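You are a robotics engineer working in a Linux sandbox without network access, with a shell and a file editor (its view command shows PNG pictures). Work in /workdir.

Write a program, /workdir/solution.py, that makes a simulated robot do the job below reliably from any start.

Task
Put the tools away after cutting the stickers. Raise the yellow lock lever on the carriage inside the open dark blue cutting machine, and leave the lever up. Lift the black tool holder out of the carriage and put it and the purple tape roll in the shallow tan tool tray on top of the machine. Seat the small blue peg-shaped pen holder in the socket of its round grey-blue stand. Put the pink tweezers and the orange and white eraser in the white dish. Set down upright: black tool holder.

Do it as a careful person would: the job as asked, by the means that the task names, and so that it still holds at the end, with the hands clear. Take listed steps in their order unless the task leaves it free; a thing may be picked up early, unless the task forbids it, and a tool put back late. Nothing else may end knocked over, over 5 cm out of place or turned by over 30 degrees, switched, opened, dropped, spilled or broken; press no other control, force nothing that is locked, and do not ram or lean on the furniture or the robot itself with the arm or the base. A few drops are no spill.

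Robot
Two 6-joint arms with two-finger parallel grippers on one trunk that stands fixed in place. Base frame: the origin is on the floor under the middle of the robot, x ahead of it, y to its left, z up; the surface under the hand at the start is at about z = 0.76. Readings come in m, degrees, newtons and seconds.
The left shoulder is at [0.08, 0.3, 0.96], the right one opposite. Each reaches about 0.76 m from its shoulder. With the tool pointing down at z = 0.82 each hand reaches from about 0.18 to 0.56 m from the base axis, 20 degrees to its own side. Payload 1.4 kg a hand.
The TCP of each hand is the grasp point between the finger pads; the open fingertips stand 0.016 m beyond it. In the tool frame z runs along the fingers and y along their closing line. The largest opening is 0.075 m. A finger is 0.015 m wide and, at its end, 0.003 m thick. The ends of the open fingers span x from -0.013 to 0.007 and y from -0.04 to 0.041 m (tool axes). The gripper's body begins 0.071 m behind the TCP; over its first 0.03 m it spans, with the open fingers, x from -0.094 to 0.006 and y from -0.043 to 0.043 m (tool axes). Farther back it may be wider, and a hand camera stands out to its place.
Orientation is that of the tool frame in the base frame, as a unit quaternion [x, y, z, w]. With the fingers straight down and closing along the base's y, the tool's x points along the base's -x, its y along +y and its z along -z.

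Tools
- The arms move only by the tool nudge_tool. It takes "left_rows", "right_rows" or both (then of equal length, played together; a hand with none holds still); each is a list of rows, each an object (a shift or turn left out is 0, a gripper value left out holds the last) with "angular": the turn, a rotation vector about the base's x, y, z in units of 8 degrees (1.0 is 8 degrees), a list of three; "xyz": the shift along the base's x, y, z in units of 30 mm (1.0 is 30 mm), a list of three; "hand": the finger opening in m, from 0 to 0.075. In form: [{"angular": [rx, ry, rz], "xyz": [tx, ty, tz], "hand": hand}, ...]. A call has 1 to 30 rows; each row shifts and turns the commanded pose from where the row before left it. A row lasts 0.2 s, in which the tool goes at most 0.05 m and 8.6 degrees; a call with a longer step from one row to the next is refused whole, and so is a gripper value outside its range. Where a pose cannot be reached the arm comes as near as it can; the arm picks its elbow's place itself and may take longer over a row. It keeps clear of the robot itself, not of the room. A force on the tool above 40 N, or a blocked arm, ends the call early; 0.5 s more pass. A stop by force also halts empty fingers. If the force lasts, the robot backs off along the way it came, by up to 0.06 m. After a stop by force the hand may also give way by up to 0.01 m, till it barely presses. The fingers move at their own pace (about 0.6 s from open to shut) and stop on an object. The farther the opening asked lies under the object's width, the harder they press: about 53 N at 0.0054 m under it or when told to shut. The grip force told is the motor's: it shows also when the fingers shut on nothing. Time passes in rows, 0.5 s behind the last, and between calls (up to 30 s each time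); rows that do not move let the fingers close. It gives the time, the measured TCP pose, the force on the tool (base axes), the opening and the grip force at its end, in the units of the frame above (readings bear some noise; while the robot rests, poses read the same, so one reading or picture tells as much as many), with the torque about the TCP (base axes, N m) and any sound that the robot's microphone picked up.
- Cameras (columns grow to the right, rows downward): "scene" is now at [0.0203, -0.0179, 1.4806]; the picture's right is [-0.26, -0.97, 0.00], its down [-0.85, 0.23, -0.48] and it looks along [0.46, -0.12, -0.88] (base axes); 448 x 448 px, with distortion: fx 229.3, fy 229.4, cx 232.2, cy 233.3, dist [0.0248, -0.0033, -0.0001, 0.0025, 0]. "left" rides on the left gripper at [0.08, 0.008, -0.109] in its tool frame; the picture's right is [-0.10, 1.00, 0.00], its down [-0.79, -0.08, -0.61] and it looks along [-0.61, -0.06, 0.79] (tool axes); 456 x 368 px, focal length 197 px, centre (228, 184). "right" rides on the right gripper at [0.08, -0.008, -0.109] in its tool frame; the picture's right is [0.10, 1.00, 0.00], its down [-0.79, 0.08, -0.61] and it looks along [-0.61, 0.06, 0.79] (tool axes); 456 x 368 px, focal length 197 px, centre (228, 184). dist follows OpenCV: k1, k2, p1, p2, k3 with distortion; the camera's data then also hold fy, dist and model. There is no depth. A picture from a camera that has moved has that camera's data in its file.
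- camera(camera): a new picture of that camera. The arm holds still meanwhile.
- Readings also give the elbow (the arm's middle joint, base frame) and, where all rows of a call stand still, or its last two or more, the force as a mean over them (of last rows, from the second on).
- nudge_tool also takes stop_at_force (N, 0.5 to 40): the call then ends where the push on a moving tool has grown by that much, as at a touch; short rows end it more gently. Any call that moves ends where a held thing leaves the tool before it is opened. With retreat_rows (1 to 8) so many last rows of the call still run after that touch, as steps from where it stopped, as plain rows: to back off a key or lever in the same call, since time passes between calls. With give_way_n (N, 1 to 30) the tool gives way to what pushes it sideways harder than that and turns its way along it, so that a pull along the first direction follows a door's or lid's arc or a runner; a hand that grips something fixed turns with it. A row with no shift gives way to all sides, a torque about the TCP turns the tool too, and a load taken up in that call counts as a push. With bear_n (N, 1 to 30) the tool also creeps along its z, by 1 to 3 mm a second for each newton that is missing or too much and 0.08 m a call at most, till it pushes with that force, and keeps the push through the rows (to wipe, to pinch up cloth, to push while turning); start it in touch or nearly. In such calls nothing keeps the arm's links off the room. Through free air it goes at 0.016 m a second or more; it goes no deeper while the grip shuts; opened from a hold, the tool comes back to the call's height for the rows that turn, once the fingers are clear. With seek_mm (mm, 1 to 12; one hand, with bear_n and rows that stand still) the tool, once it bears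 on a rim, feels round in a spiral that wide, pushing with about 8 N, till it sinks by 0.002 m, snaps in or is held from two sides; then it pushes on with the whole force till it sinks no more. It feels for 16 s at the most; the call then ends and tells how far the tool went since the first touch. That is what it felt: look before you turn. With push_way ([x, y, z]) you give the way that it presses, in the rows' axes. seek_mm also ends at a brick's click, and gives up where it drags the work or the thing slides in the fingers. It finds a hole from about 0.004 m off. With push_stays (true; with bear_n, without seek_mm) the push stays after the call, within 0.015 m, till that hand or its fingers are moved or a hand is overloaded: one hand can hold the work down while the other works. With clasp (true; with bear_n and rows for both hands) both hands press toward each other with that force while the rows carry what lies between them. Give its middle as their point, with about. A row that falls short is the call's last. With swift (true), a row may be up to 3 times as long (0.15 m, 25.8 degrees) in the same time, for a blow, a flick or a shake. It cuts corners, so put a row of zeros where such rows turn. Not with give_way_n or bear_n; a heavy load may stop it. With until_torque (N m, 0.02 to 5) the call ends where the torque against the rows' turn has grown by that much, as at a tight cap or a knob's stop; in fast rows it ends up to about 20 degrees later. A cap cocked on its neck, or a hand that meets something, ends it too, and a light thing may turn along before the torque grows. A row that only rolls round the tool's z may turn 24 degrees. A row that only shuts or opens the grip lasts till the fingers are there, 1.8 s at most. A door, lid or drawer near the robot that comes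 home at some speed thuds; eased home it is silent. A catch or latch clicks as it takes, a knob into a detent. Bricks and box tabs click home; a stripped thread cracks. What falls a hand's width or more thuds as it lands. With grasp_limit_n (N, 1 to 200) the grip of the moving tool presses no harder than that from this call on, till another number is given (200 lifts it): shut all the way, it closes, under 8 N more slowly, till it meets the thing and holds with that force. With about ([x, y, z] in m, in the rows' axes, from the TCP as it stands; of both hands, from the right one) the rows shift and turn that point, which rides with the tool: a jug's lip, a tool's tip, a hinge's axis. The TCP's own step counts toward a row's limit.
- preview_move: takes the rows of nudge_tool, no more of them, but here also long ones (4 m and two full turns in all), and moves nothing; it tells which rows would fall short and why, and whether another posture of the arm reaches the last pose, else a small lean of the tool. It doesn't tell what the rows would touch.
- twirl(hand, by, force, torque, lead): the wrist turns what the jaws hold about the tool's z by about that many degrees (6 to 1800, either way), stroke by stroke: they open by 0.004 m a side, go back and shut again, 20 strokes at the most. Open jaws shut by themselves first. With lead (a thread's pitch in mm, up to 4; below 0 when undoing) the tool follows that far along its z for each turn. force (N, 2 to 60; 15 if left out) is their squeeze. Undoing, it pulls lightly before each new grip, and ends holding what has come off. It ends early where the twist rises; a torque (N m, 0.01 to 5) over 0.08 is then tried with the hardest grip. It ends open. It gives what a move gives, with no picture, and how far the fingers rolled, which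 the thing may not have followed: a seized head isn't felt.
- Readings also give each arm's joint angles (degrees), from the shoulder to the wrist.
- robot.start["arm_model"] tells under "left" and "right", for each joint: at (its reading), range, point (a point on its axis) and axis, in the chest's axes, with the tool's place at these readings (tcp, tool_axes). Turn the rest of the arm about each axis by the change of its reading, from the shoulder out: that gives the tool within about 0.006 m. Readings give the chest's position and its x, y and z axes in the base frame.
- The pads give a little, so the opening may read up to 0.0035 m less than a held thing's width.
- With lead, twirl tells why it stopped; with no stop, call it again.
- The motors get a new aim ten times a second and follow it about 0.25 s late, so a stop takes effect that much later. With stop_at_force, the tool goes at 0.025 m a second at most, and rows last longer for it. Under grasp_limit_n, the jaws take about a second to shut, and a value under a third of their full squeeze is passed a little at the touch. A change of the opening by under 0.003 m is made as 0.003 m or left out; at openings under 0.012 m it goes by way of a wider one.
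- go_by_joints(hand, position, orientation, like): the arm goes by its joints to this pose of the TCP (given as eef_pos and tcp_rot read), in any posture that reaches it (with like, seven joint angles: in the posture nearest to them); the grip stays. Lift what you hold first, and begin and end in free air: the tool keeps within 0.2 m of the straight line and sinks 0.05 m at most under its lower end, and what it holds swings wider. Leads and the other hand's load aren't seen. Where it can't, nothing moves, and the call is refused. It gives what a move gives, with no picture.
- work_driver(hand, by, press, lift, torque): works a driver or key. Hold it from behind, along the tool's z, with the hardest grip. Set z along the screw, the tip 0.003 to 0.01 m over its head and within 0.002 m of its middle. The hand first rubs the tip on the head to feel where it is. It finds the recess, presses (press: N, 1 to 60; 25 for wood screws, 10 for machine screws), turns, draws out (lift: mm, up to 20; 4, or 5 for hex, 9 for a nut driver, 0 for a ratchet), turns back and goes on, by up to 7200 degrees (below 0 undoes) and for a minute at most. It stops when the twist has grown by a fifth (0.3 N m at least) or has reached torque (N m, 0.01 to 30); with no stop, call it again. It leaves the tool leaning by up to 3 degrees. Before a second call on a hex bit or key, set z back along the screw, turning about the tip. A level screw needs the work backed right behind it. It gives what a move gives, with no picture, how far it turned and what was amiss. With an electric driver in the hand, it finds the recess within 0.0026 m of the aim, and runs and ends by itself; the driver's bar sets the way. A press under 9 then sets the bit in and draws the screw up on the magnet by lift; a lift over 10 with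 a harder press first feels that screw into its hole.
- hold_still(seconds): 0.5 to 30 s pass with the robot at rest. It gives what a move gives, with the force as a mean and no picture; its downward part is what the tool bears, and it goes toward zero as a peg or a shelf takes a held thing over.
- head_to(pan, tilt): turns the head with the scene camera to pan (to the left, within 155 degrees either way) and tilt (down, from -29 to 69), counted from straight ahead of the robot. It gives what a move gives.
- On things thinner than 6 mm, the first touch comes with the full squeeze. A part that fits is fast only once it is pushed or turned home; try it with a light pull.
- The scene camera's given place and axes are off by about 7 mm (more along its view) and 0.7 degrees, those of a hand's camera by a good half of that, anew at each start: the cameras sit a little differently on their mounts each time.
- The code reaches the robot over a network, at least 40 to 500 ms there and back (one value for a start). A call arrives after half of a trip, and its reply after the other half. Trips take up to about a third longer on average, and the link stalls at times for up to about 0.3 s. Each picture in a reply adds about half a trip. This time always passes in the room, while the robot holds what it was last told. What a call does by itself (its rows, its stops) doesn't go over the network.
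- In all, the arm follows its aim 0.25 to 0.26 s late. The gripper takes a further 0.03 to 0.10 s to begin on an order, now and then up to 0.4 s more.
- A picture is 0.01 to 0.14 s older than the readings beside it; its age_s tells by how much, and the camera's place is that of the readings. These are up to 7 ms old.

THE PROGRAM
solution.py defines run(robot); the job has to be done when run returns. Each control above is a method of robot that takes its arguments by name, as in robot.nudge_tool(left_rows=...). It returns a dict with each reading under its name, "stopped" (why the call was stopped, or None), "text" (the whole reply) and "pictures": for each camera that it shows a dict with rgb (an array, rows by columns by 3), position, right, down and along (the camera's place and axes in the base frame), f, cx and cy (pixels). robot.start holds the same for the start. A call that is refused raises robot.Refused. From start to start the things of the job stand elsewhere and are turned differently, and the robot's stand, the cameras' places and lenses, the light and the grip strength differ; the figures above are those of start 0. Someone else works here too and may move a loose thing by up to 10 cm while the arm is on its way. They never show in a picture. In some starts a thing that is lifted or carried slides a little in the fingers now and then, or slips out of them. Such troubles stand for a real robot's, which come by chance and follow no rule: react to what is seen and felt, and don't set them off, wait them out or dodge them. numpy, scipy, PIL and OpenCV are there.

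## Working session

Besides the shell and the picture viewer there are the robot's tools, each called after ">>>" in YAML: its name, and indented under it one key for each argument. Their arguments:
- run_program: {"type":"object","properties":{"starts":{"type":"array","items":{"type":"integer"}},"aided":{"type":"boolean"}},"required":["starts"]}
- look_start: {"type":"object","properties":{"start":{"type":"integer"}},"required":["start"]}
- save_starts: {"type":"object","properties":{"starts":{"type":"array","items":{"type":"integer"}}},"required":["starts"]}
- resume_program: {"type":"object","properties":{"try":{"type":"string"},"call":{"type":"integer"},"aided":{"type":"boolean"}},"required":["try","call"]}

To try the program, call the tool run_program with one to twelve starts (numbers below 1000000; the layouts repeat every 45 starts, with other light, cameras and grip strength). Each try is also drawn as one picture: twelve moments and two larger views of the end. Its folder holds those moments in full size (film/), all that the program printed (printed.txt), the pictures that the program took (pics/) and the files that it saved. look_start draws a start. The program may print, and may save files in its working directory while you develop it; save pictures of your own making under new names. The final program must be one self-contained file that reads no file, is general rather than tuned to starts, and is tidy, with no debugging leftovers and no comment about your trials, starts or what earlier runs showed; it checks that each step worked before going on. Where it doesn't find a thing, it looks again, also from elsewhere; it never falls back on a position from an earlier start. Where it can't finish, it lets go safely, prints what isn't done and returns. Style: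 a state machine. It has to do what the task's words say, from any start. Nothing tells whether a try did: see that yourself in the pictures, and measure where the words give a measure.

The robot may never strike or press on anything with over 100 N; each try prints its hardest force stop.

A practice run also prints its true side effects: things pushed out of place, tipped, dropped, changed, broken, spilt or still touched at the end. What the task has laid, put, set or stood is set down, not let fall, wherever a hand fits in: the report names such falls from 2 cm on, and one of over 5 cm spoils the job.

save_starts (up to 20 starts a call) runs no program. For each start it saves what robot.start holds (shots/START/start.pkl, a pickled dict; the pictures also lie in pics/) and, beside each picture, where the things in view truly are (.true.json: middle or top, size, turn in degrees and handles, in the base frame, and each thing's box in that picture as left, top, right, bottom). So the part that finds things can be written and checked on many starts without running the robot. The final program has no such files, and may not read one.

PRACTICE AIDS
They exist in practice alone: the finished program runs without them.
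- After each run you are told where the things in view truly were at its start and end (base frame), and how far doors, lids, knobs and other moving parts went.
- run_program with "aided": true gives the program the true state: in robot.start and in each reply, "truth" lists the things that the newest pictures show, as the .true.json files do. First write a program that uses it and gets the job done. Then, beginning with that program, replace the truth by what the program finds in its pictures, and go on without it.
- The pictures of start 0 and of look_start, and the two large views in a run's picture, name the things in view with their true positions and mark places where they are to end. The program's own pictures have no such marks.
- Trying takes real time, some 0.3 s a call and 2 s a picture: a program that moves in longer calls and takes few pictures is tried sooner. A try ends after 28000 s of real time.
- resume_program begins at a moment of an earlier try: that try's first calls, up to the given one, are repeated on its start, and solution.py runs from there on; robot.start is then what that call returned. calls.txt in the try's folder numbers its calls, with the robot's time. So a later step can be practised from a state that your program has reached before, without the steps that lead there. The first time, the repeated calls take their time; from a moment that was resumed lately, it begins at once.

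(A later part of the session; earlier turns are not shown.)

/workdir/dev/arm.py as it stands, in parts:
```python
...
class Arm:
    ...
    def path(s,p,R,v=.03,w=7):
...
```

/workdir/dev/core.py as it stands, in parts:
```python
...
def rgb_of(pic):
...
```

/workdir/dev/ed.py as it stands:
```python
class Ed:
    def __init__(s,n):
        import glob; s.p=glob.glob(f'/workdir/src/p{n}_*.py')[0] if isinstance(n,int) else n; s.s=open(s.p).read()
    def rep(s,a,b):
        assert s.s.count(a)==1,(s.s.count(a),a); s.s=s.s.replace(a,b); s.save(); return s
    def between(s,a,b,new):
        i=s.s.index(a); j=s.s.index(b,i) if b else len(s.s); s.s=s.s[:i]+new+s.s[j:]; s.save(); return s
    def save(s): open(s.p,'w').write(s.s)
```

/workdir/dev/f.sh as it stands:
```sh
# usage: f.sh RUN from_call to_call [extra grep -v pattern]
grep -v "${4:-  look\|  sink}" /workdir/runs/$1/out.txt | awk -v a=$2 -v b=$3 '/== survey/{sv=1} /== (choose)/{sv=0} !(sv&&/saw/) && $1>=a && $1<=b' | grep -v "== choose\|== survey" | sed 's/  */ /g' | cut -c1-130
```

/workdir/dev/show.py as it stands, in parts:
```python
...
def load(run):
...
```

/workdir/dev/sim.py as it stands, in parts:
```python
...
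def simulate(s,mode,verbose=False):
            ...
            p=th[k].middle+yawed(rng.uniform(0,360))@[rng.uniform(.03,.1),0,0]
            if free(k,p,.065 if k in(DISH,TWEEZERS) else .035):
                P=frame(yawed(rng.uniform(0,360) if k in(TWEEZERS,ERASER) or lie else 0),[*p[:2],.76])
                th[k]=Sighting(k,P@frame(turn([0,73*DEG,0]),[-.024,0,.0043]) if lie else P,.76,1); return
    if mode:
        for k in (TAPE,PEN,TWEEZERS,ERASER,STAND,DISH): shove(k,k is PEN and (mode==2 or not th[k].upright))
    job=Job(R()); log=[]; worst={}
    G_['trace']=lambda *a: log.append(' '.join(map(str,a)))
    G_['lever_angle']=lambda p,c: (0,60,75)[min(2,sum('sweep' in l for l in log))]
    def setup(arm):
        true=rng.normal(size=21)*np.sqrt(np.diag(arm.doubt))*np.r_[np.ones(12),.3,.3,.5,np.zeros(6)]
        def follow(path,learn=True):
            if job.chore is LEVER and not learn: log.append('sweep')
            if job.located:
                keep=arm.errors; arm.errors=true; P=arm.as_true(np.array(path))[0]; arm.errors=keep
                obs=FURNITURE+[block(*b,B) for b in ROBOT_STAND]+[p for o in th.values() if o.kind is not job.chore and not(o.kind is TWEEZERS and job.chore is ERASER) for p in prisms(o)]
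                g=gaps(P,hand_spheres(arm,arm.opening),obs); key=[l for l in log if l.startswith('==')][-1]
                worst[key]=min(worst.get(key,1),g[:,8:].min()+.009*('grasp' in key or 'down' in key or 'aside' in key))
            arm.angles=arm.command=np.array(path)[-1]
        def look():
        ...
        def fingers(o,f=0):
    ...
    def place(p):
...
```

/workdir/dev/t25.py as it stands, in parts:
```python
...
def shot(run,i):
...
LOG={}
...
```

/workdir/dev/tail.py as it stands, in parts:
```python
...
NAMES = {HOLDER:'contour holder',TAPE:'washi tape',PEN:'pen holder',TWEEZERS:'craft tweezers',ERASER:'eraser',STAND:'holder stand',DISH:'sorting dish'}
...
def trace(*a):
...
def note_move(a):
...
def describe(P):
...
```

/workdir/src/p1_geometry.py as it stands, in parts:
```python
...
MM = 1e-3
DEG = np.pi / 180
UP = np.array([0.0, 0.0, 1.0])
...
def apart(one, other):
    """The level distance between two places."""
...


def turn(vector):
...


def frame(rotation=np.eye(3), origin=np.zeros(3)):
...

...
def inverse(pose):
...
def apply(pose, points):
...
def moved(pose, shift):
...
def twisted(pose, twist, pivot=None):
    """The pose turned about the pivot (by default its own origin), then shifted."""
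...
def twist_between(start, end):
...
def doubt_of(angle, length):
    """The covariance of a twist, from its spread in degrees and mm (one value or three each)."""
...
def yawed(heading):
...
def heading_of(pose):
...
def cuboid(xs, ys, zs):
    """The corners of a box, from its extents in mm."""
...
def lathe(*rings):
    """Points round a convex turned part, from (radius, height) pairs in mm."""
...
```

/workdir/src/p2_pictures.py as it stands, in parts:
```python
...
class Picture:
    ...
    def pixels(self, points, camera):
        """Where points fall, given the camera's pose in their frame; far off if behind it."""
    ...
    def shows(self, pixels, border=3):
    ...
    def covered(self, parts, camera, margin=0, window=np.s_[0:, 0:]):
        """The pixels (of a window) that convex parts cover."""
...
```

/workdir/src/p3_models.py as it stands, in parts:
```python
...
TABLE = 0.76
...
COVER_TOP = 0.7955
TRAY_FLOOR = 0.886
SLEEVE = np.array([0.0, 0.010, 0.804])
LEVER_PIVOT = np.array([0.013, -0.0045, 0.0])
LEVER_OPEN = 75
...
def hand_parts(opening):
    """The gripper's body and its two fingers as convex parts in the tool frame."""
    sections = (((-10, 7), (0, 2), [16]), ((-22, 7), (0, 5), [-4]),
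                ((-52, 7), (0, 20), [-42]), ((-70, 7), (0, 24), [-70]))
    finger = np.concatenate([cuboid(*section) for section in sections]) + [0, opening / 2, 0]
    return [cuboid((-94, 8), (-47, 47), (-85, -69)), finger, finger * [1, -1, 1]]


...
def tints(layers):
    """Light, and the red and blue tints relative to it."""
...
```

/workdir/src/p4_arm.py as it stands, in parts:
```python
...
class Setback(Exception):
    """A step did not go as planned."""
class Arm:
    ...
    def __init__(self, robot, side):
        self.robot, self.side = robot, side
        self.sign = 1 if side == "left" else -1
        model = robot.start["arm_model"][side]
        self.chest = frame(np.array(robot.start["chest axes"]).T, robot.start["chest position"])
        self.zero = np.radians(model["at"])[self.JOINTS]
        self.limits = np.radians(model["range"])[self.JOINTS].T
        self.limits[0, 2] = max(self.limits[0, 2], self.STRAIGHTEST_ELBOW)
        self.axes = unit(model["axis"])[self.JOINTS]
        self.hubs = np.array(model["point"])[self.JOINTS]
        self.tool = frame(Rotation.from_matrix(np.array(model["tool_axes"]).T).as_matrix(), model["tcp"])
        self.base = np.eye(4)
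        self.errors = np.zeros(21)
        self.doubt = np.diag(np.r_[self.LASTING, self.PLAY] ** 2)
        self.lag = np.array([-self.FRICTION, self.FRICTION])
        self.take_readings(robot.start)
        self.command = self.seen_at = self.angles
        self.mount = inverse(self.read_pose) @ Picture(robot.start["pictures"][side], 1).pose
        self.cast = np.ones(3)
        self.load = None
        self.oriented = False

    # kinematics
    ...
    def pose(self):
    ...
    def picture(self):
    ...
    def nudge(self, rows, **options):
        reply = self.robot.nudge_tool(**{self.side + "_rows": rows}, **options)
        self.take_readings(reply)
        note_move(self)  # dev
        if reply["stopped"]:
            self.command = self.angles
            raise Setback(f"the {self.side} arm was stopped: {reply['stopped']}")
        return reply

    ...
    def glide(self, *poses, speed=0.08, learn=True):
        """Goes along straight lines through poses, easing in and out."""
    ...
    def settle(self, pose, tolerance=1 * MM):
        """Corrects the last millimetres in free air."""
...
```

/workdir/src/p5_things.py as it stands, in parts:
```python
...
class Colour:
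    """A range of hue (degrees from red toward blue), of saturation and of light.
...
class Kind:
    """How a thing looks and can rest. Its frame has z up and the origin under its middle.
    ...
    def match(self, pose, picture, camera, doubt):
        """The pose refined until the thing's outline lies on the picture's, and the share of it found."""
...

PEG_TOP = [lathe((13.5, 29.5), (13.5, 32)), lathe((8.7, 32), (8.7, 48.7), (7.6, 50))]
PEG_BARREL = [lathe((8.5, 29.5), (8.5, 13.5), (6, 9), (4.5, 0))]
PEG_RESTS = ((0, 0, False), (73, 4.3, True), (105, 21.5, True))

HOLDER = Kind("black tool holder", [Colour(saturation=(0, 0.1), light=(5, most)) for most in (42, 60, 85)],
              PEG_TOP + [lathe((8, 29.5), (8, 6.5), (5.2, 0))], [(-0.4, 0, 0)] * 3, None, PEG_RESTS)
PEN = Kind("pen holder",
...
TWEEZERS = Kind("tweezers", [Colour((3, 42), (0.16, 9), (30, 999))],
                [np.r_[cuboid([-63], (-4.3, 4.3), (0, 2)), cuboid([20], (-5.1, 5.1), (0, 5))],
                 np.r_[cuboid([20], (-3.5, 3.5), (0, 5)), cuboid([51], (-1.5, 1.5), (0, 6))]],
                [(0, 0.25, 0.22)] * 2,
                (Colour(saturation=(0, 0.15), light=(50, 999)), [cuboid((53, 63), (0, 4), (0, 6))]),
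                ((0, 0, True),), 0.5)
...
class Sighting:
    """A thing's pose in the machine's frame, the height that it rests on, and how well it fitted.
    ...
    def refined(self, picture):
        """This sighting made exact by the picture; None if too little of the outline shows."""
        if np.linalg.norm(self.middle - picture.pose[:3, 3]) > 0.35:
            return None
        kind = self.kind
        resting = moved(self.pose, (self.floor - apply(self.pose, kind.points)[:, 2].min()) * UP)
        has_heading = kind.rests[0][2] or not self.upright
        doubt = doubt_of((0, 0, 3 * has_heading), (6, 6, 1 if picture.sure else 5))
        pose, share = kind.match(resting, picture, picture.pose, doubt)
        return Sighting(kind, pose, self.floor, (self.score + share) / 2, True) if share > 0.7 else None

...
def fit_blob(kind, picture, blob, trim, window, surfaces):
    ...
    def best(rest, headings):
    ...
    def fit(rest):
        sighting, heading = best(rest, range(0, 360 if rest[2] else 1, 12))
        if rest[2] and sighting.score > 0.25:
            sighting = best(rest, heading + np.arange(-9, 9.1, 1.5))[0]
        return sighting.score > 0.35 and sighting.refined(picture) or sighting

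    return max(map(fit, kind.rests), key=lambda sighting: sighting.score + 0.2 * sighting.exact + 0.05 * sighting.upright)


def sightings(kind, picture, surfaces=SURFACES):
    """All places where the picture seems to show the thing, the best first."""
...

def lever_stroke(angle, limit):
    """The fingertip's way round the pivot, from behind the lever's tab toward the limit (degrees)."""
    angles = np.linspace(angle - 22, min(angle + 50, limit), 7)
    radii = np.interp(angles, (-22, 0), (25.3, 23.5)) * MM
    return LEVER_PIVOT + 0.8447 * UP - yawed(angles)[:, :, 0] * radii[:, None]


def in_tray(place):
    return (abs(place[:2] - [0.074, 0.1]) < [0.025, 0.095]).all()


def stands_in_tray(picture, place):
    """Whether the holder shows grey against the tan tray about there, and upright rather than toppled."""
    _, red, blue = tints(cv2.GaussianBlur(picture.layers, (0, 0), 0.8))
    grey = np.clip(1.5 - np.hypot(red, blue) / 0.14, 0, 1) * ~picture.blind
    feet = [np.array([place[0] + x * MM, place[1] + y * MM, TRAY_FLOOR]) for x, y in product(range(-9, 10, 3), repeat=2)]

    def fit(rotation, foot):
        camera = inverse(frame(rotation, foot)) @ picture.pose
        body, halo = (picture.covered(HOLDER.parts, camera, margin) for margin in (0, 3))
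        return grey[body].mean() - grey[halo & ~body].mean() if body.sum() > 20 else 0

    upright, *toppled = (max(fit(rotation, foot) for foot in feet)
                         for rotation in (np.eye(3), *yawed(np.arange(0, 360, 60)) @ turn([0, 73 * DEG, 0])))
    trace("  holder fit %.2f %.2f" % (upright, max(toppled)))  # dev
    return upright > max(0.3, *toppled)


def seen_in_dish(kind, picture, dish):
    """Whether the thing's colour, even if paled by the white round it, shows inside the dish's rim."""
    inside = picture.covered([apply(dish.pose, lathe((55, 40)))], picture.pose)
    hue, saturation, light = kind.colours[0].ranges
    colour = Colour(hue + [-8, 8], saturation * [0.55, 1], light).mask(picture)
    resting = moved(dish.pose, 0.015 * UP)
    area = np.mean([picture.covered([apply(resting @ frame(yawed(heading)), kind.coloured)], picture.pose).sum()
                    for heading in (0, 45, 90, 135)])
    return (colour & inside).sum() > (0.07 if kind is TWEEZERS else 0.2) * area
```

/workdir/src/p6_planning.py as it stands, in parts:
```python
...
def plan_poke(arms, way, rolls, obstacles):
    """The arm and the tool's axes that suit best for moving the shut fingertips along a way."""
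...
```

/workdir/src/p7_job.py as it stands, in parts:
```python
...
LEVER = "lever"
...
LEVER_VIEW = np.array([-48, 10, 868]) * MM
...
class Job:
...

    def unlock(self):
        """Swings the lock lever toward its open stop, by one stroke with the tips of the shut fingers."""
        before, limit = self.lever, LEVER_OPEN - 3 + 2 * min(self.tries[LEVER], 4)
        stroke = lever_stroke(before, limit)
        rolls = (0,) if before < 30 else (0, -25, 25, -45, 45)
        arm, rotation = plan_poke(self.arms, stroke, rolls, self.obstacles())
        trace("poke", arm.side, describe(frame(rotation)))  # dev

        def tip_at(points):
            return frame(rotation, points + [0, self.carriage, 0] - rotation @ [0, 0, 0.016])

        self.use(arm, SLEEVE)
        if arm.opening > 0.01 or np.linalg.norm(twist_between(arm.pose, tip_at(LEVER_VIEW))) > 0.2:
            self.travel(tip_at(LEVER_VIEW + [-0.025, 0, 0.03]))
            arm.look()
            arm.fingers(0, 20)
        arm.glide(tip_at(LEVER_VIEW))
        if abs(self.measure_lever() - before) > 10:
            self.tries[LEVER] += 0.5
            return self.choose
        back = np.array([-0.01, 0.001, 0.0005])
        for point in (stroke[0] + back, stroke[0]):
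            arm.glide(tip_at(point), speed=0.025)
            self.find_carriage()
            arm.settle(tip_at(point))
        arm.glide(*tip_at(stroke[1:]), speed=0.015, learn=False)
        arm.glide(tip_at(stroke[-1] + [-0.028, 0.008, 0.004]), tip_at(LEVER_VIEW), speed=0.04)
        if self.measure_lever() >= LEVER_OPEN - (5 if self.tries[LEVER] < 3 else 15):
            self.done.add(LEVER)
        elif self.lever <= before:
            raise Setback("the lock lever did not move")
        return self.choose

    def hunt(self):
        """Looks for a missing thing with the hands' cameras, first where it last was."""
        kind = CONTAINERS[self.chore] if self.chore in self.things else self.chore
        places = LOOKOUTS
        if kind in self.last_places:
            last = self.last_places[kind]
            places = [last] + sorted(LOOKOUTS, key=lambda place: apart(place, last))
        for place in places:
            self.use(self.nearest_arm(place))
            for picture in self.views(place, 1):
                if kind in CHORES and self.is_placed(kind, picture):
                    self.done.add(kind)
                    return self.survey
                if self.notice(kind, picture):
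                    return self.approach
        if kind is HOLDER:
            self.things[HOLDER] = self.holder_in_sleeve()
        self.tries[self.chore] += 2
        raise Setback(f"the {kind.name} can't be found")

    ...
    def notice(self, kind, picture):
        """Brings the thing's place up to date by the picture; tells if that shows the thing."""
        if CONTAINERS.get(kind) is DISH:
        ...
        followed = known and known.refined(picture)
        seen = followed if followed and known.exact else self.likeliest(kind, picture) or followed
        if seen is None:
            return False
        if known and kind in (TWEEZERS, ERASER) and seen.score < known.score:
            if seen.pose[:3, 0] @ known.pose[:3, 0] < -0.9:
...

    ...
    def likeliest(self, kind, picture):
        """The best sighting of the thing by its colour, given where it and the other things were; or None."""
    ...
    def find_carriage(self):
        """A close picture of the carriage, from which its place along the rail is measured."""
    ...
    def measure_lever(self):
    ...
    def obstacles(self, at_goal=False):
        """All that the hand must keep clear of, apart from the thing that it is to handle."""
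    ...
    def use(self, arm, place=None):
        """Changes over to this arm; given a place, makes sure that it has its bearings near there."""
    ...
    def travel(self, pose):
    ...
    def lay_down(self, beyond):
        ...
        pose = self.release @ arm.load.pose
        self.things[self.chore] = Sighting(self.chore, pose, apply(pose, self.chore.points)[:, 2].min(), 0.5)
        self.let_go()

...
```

View /workdir/view/a.png

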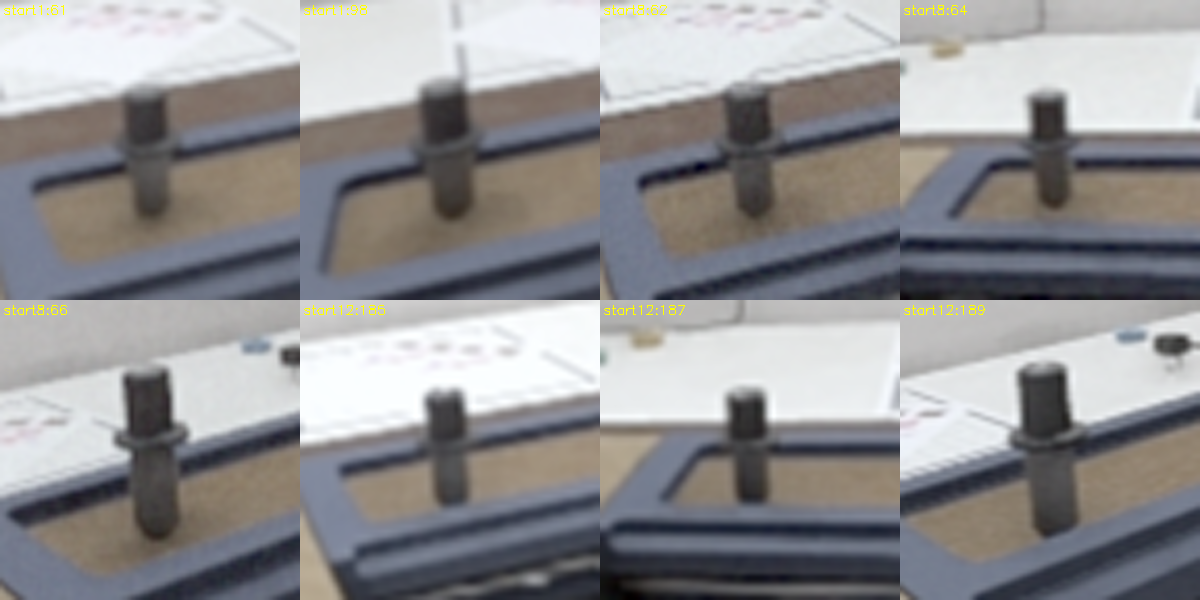

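```bash
cd /workdir/dev && export OMP_NUM_THREADS=1 && cat > t33.py <<'EOF'
from t26 import *
import glob,os
for r in ['017_start12','015_start12','014_start26','014_start25','015_start25']:
    L=LOG[r]=pickle.load(open(f'/workdir/runs/{r}/log.pkl','rb')); n_=0; t={}; seen=set()
    for i,(n,kw,o) in enumerate(L):
        if not isinstance(o,dict): continue
        T={t['name']:t for t in o.get('truth',[]) or []}; t=T.get('contour holder',t)
        if n!='camera' or 'est' not in o or 'sure' not in o['est'] or o['est']['load'] or 'centre' not in t: continue
        p=shot(r,i); p.sure=p.est['sure']; c=apply(p.B,t['centre']); d=np.linalg.norm(c-p.pose[:3,3])
        if apart(c,SLEEVE)<.015 or d>.33 or not p.shows(p.pixels(c[None],p.pose))[0]: continue
        fl=TRAY_FLOOR if c[2]>.88 else COVER_TOP if c[2]>.8 else TABLE
        key=(fl,tuple(np.round(p.pose[:3,3]*30)))
        if key in seen or sum(k[0]==fl for k in seen)>=(3 if fl==TRAY_FLOOR else 6): continue
        seen.add(key)
        if t['tilt']>20: P=frame(yawed(-48),[c[0],c[1],fl])@frame(turn([0,73*DEG,0]),[-.024,0,.0043])
        else: P=frame(origin=[c[0],c[1],fl])
        cam=inverse(P)@p.pose; body,halo=(p.covered(HOLDER.parts,cam,m) for m in (0,4)); tt=np.dstack(tints(p.layers))
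        out=[]
        for C in [(-.4,0,0),(-.2,-.15,.12),(-.1,-.15,.15),(0,.07,-.2),(-.15,.05,-.15)]:
            HOLDER.contrasts=[C]*3; out.append(HOLDER.match(P,p,p.pose,doubt_of((0,0,3*(t['tilt']>20)),(6,6,1 if p.sure else 5)))[1])
        print(r[2:],i,fl,'t%d d%.2f'%(t['tilt'],d),np.median(tt[body],0),np.median(tt[halo&~body],0),np.array(out))
EOF
python t33.py
```

```text
7_start12 145 0.76 t0 d0.27 [41.3   0.03  0.01] [54.68  0.19 -0.13] [0.  0.5 0.  0.  0. ]
7_start12 155 0.76 t77 d0.14 [54.33 -0.01  0.02] [46.13  0.2  -0.13] [0.3  0.   0.5  0.   0.36]
7_start12 158 0.76 t77 d0.20 [62.33 -0.01  0.03] [45.21  0.13 -0.07] [0.38 0.35 0.   0.   0.  ]
7_start12 160 0.76 t77 d0.16 [56.   -0.01  0.02] [44.52  0.14 -0.08] [0.31 0.34 0.51 0.   0.35]
7_start12 189 0.886 t0 d0.33 [33.34  0.01  0.02] [82.08 -0.02  0.01] [0.81 0.81 0.75 0.   0.81]
7_start12 231 0.886 t0 d0.28 [32.33  0.01  0.04] [86.23 -0.01  0.04] [0.77 0.74 0.74 0.   0.77]
7_start12 241 0.886 t0 d0.13 [31.99  0.01  0.02] [173.93   0.01   0.  ] [0.76 0.75 0.74 0.   0.76]
5_start12 127 0.7955 t0 d0.25 [32.03 -0.02  0.08] [60.14 -0.07  0.2 ] [0.   0.   0.   0.67 0.63]
5_start12 134 0.7955 t0 d0.24 [36.07 -0.02  0.08] [68.15 -0.07  0.2 ] [0.5  0.   0.   0.63 0.59]
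5_start12 158 0.7955 t0 d0.16 [28.65 -0.01  0.05] [61.46 -0.06  0.18] [0.88 0.85 0.37 0.56 0.88]
5_start12 170 0.7955 t0 d0.16 [27.54  0.    0.05] [57.23 -0.06  0.18] [0.86 0.86 0.45 0.51 0.88]
5_start12 377 0.7955 t77 d0.31 [43.69 -0.04  0.09] [59.14 -0.07  0.21] [0. 0. 0. 0. 0.]
4_start26 74 0.886 t0 d0.25 [36.   -0.    0.03] [68.69  0.14 -0.16] [0.61 0.   0.61 0.   0.64]
4_start26 80 0.886 t0 d0.25 [34.   -0.    0.03] [65.02  0.14 -0.16] [0.57 0.57 0.61 0.   0.69]
4_start26 139 0.886 t0 d0.19 [36.   -0.    0.04] [60.68  0.15 -0.15] [0.52 0.67 0.67 0.   0.  ]
5_start25 70 0.886 t0 d0.31 [56.02  0.03  0.  ] [74.87  0.17 -0.14] [0.   0.61 0.61 0.   0.  ]
5_start25 72 0.886 t0 d0.30 [47.6   0.06 -0.01] [75.1   0.16 -0.12] [0.71 0.64 0.73 0.   0.71]
```

```bash
cd /workdir && cat > /tmp/e4.py <<'EOF'
import sys; sys.path.insert(0,'/workdir/dev')
from ed import Ed
e=Ed(5)
e.rep('''PEG_TOP = [lathe''','''class DullKind(Kind):
    """A dark grey thing. Its edges are too weak to follow, so it is matched by its area."""

    def match(self, pose, picture, camera, doubt):
        light, red, blue = tints(cv2.GaussianBlur(picture.layers, (0, 0), 0.8))
        dull = np.clip(1.5 - np.hypot(red, blue) / 0.14, 0, 1) * np.clip((130 - light) / 40, 0, 1)

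        def fit(trial):
            body, halo = (picture.covered(self.parts, inverse(trial) @ camera, margin) & ~picture.blind
                          for margin in (0, 3))
            shown = picture.shows(picture.pixels(apply(trial, self.points), camera)).mean()
            return dull[body].mean() - dull[halo & ~body].mean() if body.sum() > 20 and shown > 0.6 else 0

        axes = np.sqrt(doubt)[2:5]
        for size in (1, 1, 0.5, 0.5, 0.25, 0.12):
            steps = np.array(list(product((0, -size, size), repeat=3))) @ axes
            pose = max(twisted(pose, steps[:27 if axes[0, 2] > DEG else 9], apply(pose, self.middle)), key=fit)
        return pose, 0.3 + fit(pose)


PEG_TOP = [lathe''')
e.rep('''HOLDER = Kind("black tool holder", [Colour(saturation=(0, 0.1), light=(5, most)) for most in (42, 60, 85)],
              PEG_TOP + [lathe((8, 29.5), (8, 6.5), (5.2, 0))], [(-0.4, 0, 0)] * 3, None, PEG_RESTS)''',
'''HOLDER = DullKind("black tool holder", [Colour(saturation=(0, 0.1), light=(5, most)) for most in (42, 60, 85)],
                  PEG_TOP + [lathe((8, 29.5), (8, 6.5), (5.2, 0))], [], None, PEG_RESTS)''')
e.rep("Sighting(kind, pose, self.floor, (self.score + share) / 2, True)","Sighting(kind, pose, self.floor, share, True)")
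e.between("def stands_in_tray(","def seen_in_dish(",'''def stands_in_tray(picture, place):
    """Whether the holder shows about there in the tray, and upright rather than toppled."""
    rotations = np.eye(3), *yawed(np.arange(0, 360, 45)) @ turn([0, 73 * DEG, 0])
    upright, *toppled = (HOLDER.match(frame(rotation, [*place[:2], TRAY_FLOOR]), picture, picture.pose,
                                      doubt_of(0, 4))[1] for rotation in rotations)
    trace("  holder fit %.2f %.2f" % (upright, max(toppled)))  # dev
    return upright > max(0.65, *toppled)


''')
e.between("def lever_stroke(","def in_tray(",'''def lever_stroke(first, last):
    """The fingertip's way round the pivot between two angles (degrees), at the height of the lever's tab."""
    angles = np.linspace(first, last, 9)
    radii = np.interp(angles, (-22, 0, 20), (25.3, 23.3, 22.8)) * MM
    return LEVER_PIVOT + 0.8447 * UP - yawed(angles)[:, :, 0] * radii[:, None]


''')
e=Ed(7)
e.rep('''        seen = followed if followed and known.exact else self.likeliest(kind, picture) or followed
        if seen is None:
            return False
''','''        if followed and known.exact and followed.score > 0.85 and kind is not HOLDER:
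            seen = followed
        else:
            seen = max(filter(None, (followed, self.likeliest(kind, picture))), default=None,
                       key=lambda one: one.score + 0.2 * one.exact + (0.07 if known.exact else -0.1) * (one is followed)
                       if followed else 0)
        if seen is None:
            return False
''')
e.rep("apply(pose, self.chore.points)[:, 2].min(), 0.5)","apply(pose, self.chore.points)[:, 2].min(), 0.5, True)")
EOF
python /tmp/e4.py; cd dev; cat > t34.py <<'EOF'
from t26 import *
import glob,os
for r in sys.argv[1:]:
    L=LOG[r]=pickle.load(open(f'/workdir/runs/{r}/log.pkl','rb')); n_=0; t={}; seen=set()
    for i,(n,kw,o) in enumerate(L):
        if not isinstance(o,dict): continue
        T={t['name']:t for t in o.get('truth',[]) or []}; t=T.get('contour holder',t)
        if n!='camera' or 'est' not in o or 'sure' not in o['est'] or o['est']['load'] or 'centre' not in t: continue
        p=shot(r,i); p.sure=p.est['sure']; c=apply(p.B,t['centre']); d=np.linalg.norm(c-p.pose[:3,3])
        if apart(c,SLEEVE)<.015 or d>.4 or not p.shows(p.pixels(c[None],p.pose))[0] or p.pose[2,3]<c[2]: continue
        fl=TRAY_FLOOR if c[2]>.88 else COVER_TOP if c[2]>.8 else TABLE
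        key=(fl,tuple(np.round(p.pose[:3,3]*30)))
        if key in seen or sum(k[0]==fl for k in seen)>=(3 if fl==TRAY_FLOOR else 6): continue
        seen.add(key); t0=time.time(); out=''
        if fl==TRAY_FLOOR:
            import core; core.trace=lambda *a: print(*a,end=' '); print(stands_in_tray(p,c),stands_in_tray(p,c-[0,.035,0]),end=' ')
        else:
            S=sightings(HOLDER,p); out=' | '.join('%.2f%s %s %s'%(s.score,'*'*s.exact,'up' if s.upright else 'ly%d'%heading_of(s.pose),np.round((s.middle-c)*1e3)) for s in S[:2])
            f=Sighting(HOLDER,frame(origin=[c[0]+.003,c[1]-.003,fl]),fl,.5).refined(p); out+=' follow-up %s'%(f and '%.2f %s'%(f.score,np.round((f.middle-c)*1e3)))
        print(r[2:],i,fl,'t%d d%.2f'%(t['tilt'],d),out,'%.1fs'%(time.time()-t0))
EOF
export OMP_NUM_THREADS=1; python t34.py 017_start12 015_start12 017_start8 017_start1
```

```text
7_start12 145 0.76 t0 d0.27 1.01* up [-0.  0.  0.] | 0.50 ly119 [  -9. -427.  -13.] follow-up 1.02 [-0.  0.  0.] 1.1s
7_start12 155 0.76 t77 d0.14 0.97* ly-43 [-1.  1.  1.] | 0.72* ly-142 [130. 166.   1.] follow-up None 2.8s
7_start12 158 0.76 t77 d0.20 0.96* ly53 [164. -96.  38.] | 0.72* ly146 [-2.  3.  3.] follow-up None 1.2s
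7_start12 160 0.76 t77 d0.16 0.89* ly32 [ 140. -140.    1.] | 0.75* ly-135 [123. 160.   3.] follow-up 0.71 [-4. -5. 13.] 1.3s
  holder fit 0.97 0.71   holder fit 0.28 0.66 True False 7_start12 189 0.886 t0 d0.33  0.6s
  holder fit 0.85 0.73   holder fit 0.36 0.53 True False 7_start12 227 0.886 t0 d0.40  0.6s
  holder fit 1.00 0.77   holder fit 0.33 0.57 True False 7_start12 231 0.886 t0 d0.28  0.6s
5_start12 127 0.7955 t0 d0.25 0.87* up [ 0. -0. -0.] follow-up 0.87 [-0. -1. -0.] 0.7s
5_start12 134 0.7955 t0 d0.24 0.87* up [-1. -0. -0.] | 0.36 ly-117 [250. -18. -14.] follow-up 0.86 [-1.  0. -0.] 0.7s
5_start12 158 0.7955 t0 d0.16 0.33 ly112 [   3. -327.  -10.] follow-up 0.78 [-0.  0. -0.] 1.2s
5_start12 170 0.7955 t0 d0.16 0.44 ly84 [  -2. -335.  -14.] follow-up 0.81 [ 1. -1. -0.] 0.9s
5_start12 298 0.7955 t0 d0.38 0.79 ly79 [-158. -564.  -46.] | 0.42 ly95 [-51.  51. -46.] follow-up None 0.7s
5_start12 377 0.7955 t77 d0.31 0.86* ly-173 [-1.  4.  1.] | 0.75 ly132 [  99. -348.   -1.] follow-up None 0.8s
  holder fit 0.83 0.71   holder fit 0.43 0.58 True False 7_start8 62 0.886 t0 d0.35  0.7s
  holder fit 0.94 0.80   holder fit 0.33 0.67 True False 7_start8 66 0.886 t0 d0.33  0.7s
  holder fit 0.99 0.75   holder fit 0.34 0.48 True False 7_start8 75 0.886 t0 d0.16  0.6s
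  holder fit 0.81 0.71   holder fit 0.42 0.59 True False 7_start1 61 0.886 t0 d0.35  0.6s
  holder fit 0.77 0.69   holder fit 0.39 0.60 True False 7_start1 98 0.886 t0 d0.34  0.6s
  holder fit 0.82 0.78   holder fit 0.40 0.57 True False 7_start1 100 0.886 t0 d0.36  0.6s
```

```bash
cd /workdir/dev && cat > t35.py <<'EOF'
from t26 import *
ims=[]
for a in sys.argv[1:]:
    r,i=a.split(':'); p=shot(r,int(i)); p.sure=True
    light,red,blue=tints(cv2.GaussianBlur(p.layers,(0,0),.8)); dull=np.clip(1.5-np.hypot(red,blue)/.14,0,1)*np.clip((130-light)/40,0,1)
    im=(255*(rgb_of(p)/255.)**.6).astype('uint8'); d=np.repeat((dull*255).astype('uint8')[...,None],3,2)
    for s in sightings(HOLDER,p)[:3]:
        for part in HOLDER.parts: cv2.polylines(d,[cv2.convexHull(p.pixels(apply(s.pose,part),p.pose).astype(np.int32))],True,(255,0,0),1)
    ims.append(np.hstack([im[::-1,::-1],d[::-1,::-1]]))
cv2.imwrite('/workdir/view/a.png',np.vstack(ims)[...,::-1])
EOF
python t35.py 017_start12:158 017_start12:160
```

```text
(no output)
```

View /workdir/view/a.png

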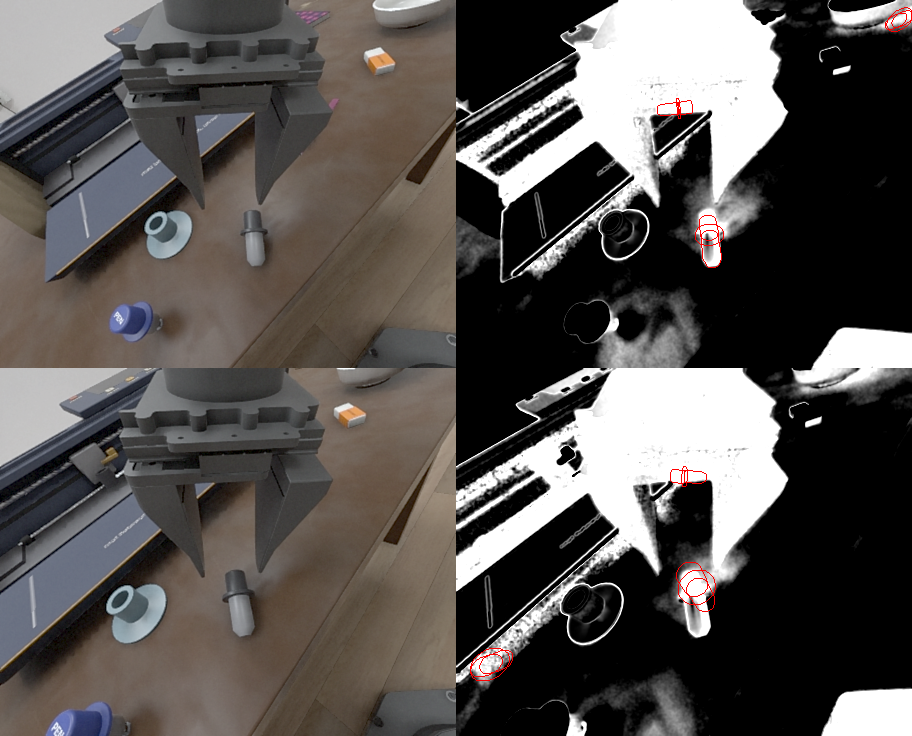

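```bash
cd /workdir && cat > /tmp/e5.py <<'EOF'
import sys; sys.path.insert(0,'/workdir/dev')
from ed import Ed
e=Ed(3)
e.rep("cuboid((-94, 8), (-47, 47), (-85, -69))","cuboid((-94, 8), (-47, 47), (-85, -62))")
e=Ed(5)
e.rep('''        dull = np.clip(1.5 - np.hypot(red, blue) / 0.14, 0, 1) * np.clip((130 - light) / 40, 0, 1)
''','''        dull = np.clip(1.5 - np.hypot(red, blue) / 0.14, 0, 1)
        if pose[2, 3] > COVER_TOP + 0.03:
            dull *= np.clip((130 - light) / 40, 0, 1)
''')
e.rep('''        return sighting.score > 0.35 and sighting.refined(picture) or sighting

    return max(map(fit, kind.rests), key=lambda sighting: sighting.score + 0.2 * sighting.exact + 0.05 * sighting.upright)
''','''        exact = sighting.refined(picture) if sighting.score > 0.35 else None
        if exact:
            exact.score = (exact.score + sighting.score) / 2
        return exact or sighting

    return max(map(fit, kind.rests), key=lambda one: one.score + 0.1 * one.exact + 0.05 * one.upright)
''')
e=Ed(4)
e.rep("        self.oriented = False\n","        self.oriented, self.clicks = False, 0\n")
e.rep("        note_move(self)  # dev\n","        self.clicks += \"click\" in (reply.get(\"heard\") or \"\")\n        note_move(self)  # dev\n")
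e=Ed(7)
e.between("    def unlock(self):","    def hunt(self):",'''    def unlock(self):
        """Swings the lock lever round with the tips of the shut fingers, until it clicks into its open stop."""
        tries, before = self.tries[LEVER], min(self.lever, 45)
        stroke = lever_stroke(before - 22, LEVER_OPEN + 3 + 2 * min(tries, 3))
        rolls = (0,) if before < 30 else (0, -25, 25, -45, 45)
        arm, rotation = plan_poke(self.arms, stroke[[0, 6]], rolls, self.obstacles())
        trace("poke", arm.side, describe(frame(rotation)))  # dev

        def tip_at(points):
            return frame(rotation, points + [0, self.carriage, 0] - rotation @ [0, 0, 0.016])

        self.use(arm, SLEEVE)
        self.travel(tip_at(LEVER_VIEW + [-0.025, 0, 0.03]))
        arm.look()
        arm.fingers(0, 20)
        arm.glide(tip_at(LEVER_VIEW))
        if abs(min(self.measure_lever(), 45) - before) > 10:
            raise Setback("the lock lever stands otherwise than thought")
        for point in (stroke[0] + [-0.01, 0.001, 0.0005], stroke[0]):
            arm.glide(tip_at(point), speed=0.025)
            self.find_carriage()
            arm.settle(tip_at(point))
        clicks = arm.clicks
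        with suppress(Setback):
            for way in (stroke[1:6], *stroke[6:, None]):
                if arm.clicks == clicks:
                    arm.glide(*tip_at(way), speed=0.015, learn=False)
        arm.glide(moved(arm.pose, [-0.028, 0.008, 0.004]), tip_at(LEVER_VIEW), speed=0.04)
        if self.measure_lever() < 45 or arm.clicks == clicks and tries < 3:
            raise Setback("the lock lever is not yet at its stop")
        self.done.add(LEVER)
        return self.choose

''')
e.between("        if followed and known.exact and followed.score > 0.85","        if known and kind in (TWEEZERS",'''        seen = followed
        if not (followed and known.exact and followed.score > 0.85):
            seen = self.likeliest(kind, picture) or followed
            if followed and known.exact and (not seen.exact or seen.score < followed.score):
                seen = followed
        if seen is None:
            return False
''')
e=Ed('/workdir/dev/sim.py')
e.rep("(0,60,75)[min(2,sum('sweep' in l for l in log))]","75*any('sweep' in l for l in log)")
e.rep("log.append('sweep')","log.append('sweep'); arm.clicks+=1")
EOF
python /tmp/e5.py; cd dev; export OMP_NUM_THREADS=1; python t34.py 017_start12 015_start12 | grep -v "holder fit"; bash f.sh 017_start11 136 156 "  sink"; bash f.sh 017_start12 10 31 "  sink"
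```

```text
7_start12 145 0.76 t0 d0.27 0.79* up [-0.  0.  0.] | 0.50 ly119 [  -9. -427.  -13.] follow-up 1.09 [-0.  0.  0.] 1.1s
7_start12 155 0.76 t77 d0.14 0.94* ly-43 [-1.  1.  1.] | 0.67 ly159 [ 141. -234.   -0.] follow-up None 2.8s
7_start12 158 0.76 t77 d0.20 0.85* ly-45 [-1.  1.  1.] | 0.63 ly77 [  32. -433.    3.] follow-up None 1.8s
7_start12 160 0.76 t77 d0.16 0.90* ly-43 [-1.  2.  1.] | 0.72* ly-151 [129. 164.   1.] follow-up None 2.2s
5_start12 127 0.7955 t0 d0.25 0.78* ly160 [  9.  -3. -11.] follow-up 0.89 [-0. -1. -0.] 0.7s
5_start12 134 0.7955 t0 d0.24 0.78* ly160 [ 11.  -4. -11.] | 0.36 ly-117 [250. -18. -14.] follow-up 0.89 [-1.  0. -0.] 0.7s
5_start12 158 0.7955 t0 d0.16 0.33 ly112 [   3. -327.  -10.] follow-up 0.76 [ 1. -1. -0.] 1.2s
5_start12 170 0.7955 t0 d0.16 0.44 ly84 [  -2. -335.  -14.] follow-up 0.81 [ 1. -1. -0.] 0.8s
5_start12 298 0.7955 t0 d0.38 0.79 ly79 [-158. -564.  -46.] | 0.42 ly95 [-51.  51. -46.] follow-up None 0.6s
5_start12 377 0.7955 t77 d0.31 0.77* ly169 [-6.  4.  2.] | 0.75 ly132 [  99. -348.   -1.] follow-up None 0.7s
139 264 == approach tweezers
141 275 travelled 30/22 [-360.7 -197.9 1000. ] [-0. -0.5 -0.1 -0.2 -0.4 0.9]
142 275 look right True 0.84 87 [ 0.6 1.8 3.3 -5.8 -1. -6.1]
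142 275 saw tweezers 0.75 [-306 -171 763] hd 81 err [ 3.6 12.9]
142 275 plan right 81/26
143 280 travelled 81/26 [-316.1 -175.7 837.9] [-0.1 0. 0.1 0.5 -1.5 -1.6]
145 282 look right True 0.98 115 [-0.1 0.2 0.2 1.8 2.1 3.4]
145 282 saw tweezers 0.72 [-306 -166 763] hd 80 err [ 3.9 18.4]
145 282 == grasp tweezers
147 284 look right True 0.74 73 [-0.1 -0.1 -0.3 0.8 -1.3 0.6]
147 284 saw tweezers 0.74 [-307 -167 763] hd 80 err [ 3.3 16.9]
152 292 closing [ 0. 0.1 -0.1 -0. -0.2 0.4]
153 293 closed 8.4 [-0.1 0.2 -0. -0.4 0. 0.4]
154 295 SLIDE? tool xyz, tilt [15.7 0.4 -4.7 -0.3] w 8.4
154 295 == carry tweezers
155 302 travelled 50/9 [-176.3 -420.7 853.8] [-0.2 -0.5 0.1 0.3 -0.2 2.3]
156 302 load err [14.1 11.2 -3.6] tilt est 16.9 true 17 w 8.4
156 302 look right False 1.00 15 [0. 0. 0. 0. 0. 0.]
156 302 saw dish 0.74* [-161 -405 780] hd 0 err [ 4.3 -2.1]
156 302 == set_down tweezers
 10 27 == unlock lever
 10 27 poke left -20/64
 12 38 travelled -15/46 [-183.5 59.2 1000. ] [-0.3 -0.3 0.2 3.2 0.5 3.2]
 13 38 look left True 0.98 194 [ 0.1 -5.1 0.3 -5.3 -13.8 17.7]
 14 42 travelled -20/64 [-86.5 14.9 905. ] [-0.1 0.3 -0. -0.7 -0.5 -0.3]
 15 42 look left True 1.00 211 [-0.1 -0.2 -0.3 -2.4 -2.1 -0.1]
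 18 50 look left True 0.90 236 [ 0. -0. -0. -0.5 -1.2 -0.2]
 18 50 carriage 0.67 33 0.4
 18 50 lever angle 0
 20 53 look left True 0.88 238 [-0.1 -0. -0.2 -0.5 -0.8 -0.1]
 20 53 carriage 0.61 23 0.1
 25 59 look left True 0.89 233 [ 0. 0. 0. -0.6 -0.2 -0.2]
 25 59 carriage 0.63 24 0.2
 31 71 look left True 0.90 238 [-0.3 -0.8 -0.2 4. -1.6 6.1]
 31 71 carriage 0.64 27 0.1
 31 71 lever angle 40
 31 71 == unlock lever
 31 71 poke left -39/69/r42
```

```bash
cd /workdir && cat > /tmp/e6.py <<'EOF'
import sys; sys.path.insert(0,'/workdir/dev')
from ed import Ed
e=Ed(5)
e.between("    def fit(rest):\n        sighting, heading","def sightings(",'''    rough = []
    for rest in kind.rests:
        sighting, heading = best(rest, range(0, 360 if rest[2] else 1, 12))
        if rest[2] and sighting.score > 0.25:
            rough += [best(rest, heading + end + np.arange(-9, 9.1, 1.5))[0] for end in (0, 180)]
        else:
            rough.append(sighting)
    sighting = max(rough, key=lambda one: one.score + 0.05 * one.upright)
    exact = max(filter(None, (one.refined(picture) for one in rough if one.score > max(0.35, 0.6 * sighting.score))),
                key=lambda one: one.score, default=None)
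    if exact:
        exact.score = (exact.score + sighting.score) / 2
    return exact or sighting


''')
EOF
python /tmp/e6.py; cd dev; export OMP_NUM_THREADS=1; python t34.py 017_start12 015_start12 | grep -v "holder fit"; cat > t36.py <<'EOF'
from t26 import *
import glob,os
k={x.name:x for x in K.values()}[sys.argv[1]]; ims=[]
for r in sys.argv[2:]:
    L=LOG[r]=pickle.load(open(f'/workdir/runs/{r}/log.pkl','rb')); t={}; m=0
    for i,(n,kw,o) in enumerate(L):
        if not isinstance(o,dict): continue
        T={t['name']:t for t in o.get('truth',[]) or []}; t=T.get(NAMES[k],{})
        if n!='camera' or 'est' not in o or 'sure' not in o['est'] or o['est']['load'] or 'centre' not in t or t['centre'][2]>.77: continue
        p=shot(r,i); p.sure=p.est['sure']; c=apply(p.B,t['centre']); d=np.linalg.norm(c-p.pose[:3,3])
        if d>.36 or not p.shows(p.pixels(c[None],p.pose))[0] or m>=3: continue
        m+=1; P=frame(p.B[:3,:3]@yawed(t['yaw']),[*c[:2],.76]); S=[s for s in sightings(k,p) if apart(s.middle,c)<.05]
        f=lambda s: s and '%.2f%s %d %s'%(s.score,'*'*s.exact,twist_between(P,s.pose)[2]/DEG,np.round((s.middle-c)@P[:3,:2]*1e3))
        print(r[4:],i,'d%.2f'%d,f(S[0] if S else None),'| true',f(Sighting(k,P,.76,1).refined(p)),'| flip',f(Sighting(k,moved(P,-.012*P[:3,0])@frame(yawed(180)),.76,1).refined(p)))
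        if m==2:
            u=p.pixels(c[None],p.pose)[0]; h=80; im=(255*(rgb_of(p)/255.)**.6).astype('uint8'); ims.append(cv2.resize(cv2.getRectSubPix(im,(2*h,2*h),tuple(map(float,u))),(320,320),interpolation=cv2.INTER_CUBIC)[::-1,::-1])
    LOG[r]=None
while len(ims)%4: ims.append(ims[0]*0)
cv2.imwrite('/workdir/view/a.png',np.vstack([np.hstack(ims[i:i+4]) for i in range(0,len(ims),4)])[...,::-1])
EOF
python t36.py tweezers 017_start{1,5,6,8,9,10,11,12}
```

```text
7_start12 145 0.76 t0 d0.27 0.89* up [-0.  0.  0.] | 0.50 ly119 [  -9. -427.  -13.] follow-up 1.09 [-0.  0.  0.] 1.4s
7_start12 155 0.76 t77 d0.14 0.94* ly-43 [-1.  1.  1.] | 0.67 ly159 [ 141. -234.   -0.] follow-up None 3.5s
7_start12 158 0.76 t77 d0.20 0.85* ly-45 [-1.  1.  1.] | 0.63 ly77 [  32. -433.    3.] follow-up None 2.2s
7_start12 160 0.76 t77 d0.16 0.78* ly-28 [1. 4. 3.] | 0.73* ly-135 [123. 160.   3.] follow-up None 1.4s
5_start12 127 0.7955 t0 d0.25 0.81* up [ 0. -0. -0.] follow-up 0.89 [-0. -1. -0.] 0.9s
5_start12 134 0.7955 t0 d0.24 0.80* up [-1. -0. -0.] | 0.36 ly-117 [250. -18. -14.] follow-up 0.89 [-1.  0. -0.] 0.9s
5_start12 158 0.7955 t0 d0.16 0.33 ly112 [   3. -327.  -10.] follow-up 0.76 [ 1. -1. -0.] 1.3s
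5_start12 170 0.7955 t0 d0.16 0.44 ly84 [  -2. -335.  -14.] follow-up 0.81 [ 1. -1. -0.] 0.9s
5_start12 298 0.7955 t0 d0.38 0.79 ly79 [-158. -564.  -46.] | 0.42 ly95 [-51.  51. -46.] follow-up None 0.7s
5_start12 377 0.7955 t77 d0.31 0.78* ly169 [-6.  4.  2.] | 0.75 ly132 [  99. -348.   -1.] follow-up None 1.0s
start1 146 d0.36 0.82 1 [2. 2.] | true None | flip None
start1 149 d0.26 0.82* 0 [1. 1.] | true 0.93* 0 [1. 1.] | flip None
start1 152 d0.20 0.84* 0 [1. 1.] | true 0.92* 0 [1. 1.] | flip None
start5 137 d0.35 0.77 0 [3. 1.] | true None | flip None
start5 140 d0.19 0.78* 0 [ 1. -0.] | true 0.89* 0 [ 1. -0.] | flip None
start5 143 d0.19 0.85* 0 [ 0. -1.] | true 0.92* 0 [ 0. -1.] | flip None
start6 139 d0.35 0.79* 0 [0. 0.] | true 0.87* 0 [2. 0.] | flip None
start6 142 d0.18 0.80* 0 [1. 0.] | true 0.87* 0 [1. 0.] | flip None
start6 144 d0.16 0.80* 0 [-0. -1.] | true 0.85* 0 [-0. -1.] | flip None
start8 175 d0.36 0.83 178 [-11.   0.] | true None | flip None
start8 178 d0.19 0.86* 0 [1. 1.] | true 0.92* 0 [1. 1.] | flip None
start8 181 d0.18 0.81* 0 [0. 1.] | true 0.94* 0 [0. 1.] | flip None
start9 133 d0.36 0.79 0 [ 2. -1.] | true None | flip None
start9 136 d0.19 0.83* 0 [ 1. -1.] | true 0.89* 0 [ 1. -1.] | flip None
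start9 138 d0.24 0.78* 0 [ 3. -1.] | true 0.96* 0 [ 3. -1.] | flip 0.75* 179 [-16.  -1.]
start10 154 d0.35 0.88* 178 [-10.  -0.] | true 0.90* 0 [ 4. -0.] | flip 0.94* 178 [-10.  -0.]
start10 157 d0.20 0.85* 0 [-4.  2.] | true 0.92* 0 [-4.  2.] | flip None
start10 160 d0.19 0.84* 0 [-1.  2.] | true 0.90* 0 [-1.  2.] | flip None
start11 142 d0.35 0.87* 0 [1. 2.] | true 0.96* 0 [1. 2.] | flip None
start11 145 d0.18 0.76* 0 [-4.  0.] | true 0.80* 0 [-4.  0.] | flip None
start11 147 d0.14 0.80* 0 [ 1. -0.] | true 0.85* 0 [ 1. -0.] | flip None
start12 145 d0.35 0.80* 0 [ 0. -1.] | true 0.82* 0 [ 0. -1.] | flip None
start12 152 d0.34 0.79* 177 [-14.  -1.] | true 0.74* 0 [ 0. -1.] | flip 0.75* 177 [-14.  -1.]
start12 155 d0.27 0.76 0 [ 0. -1.] | true None | flip None
```

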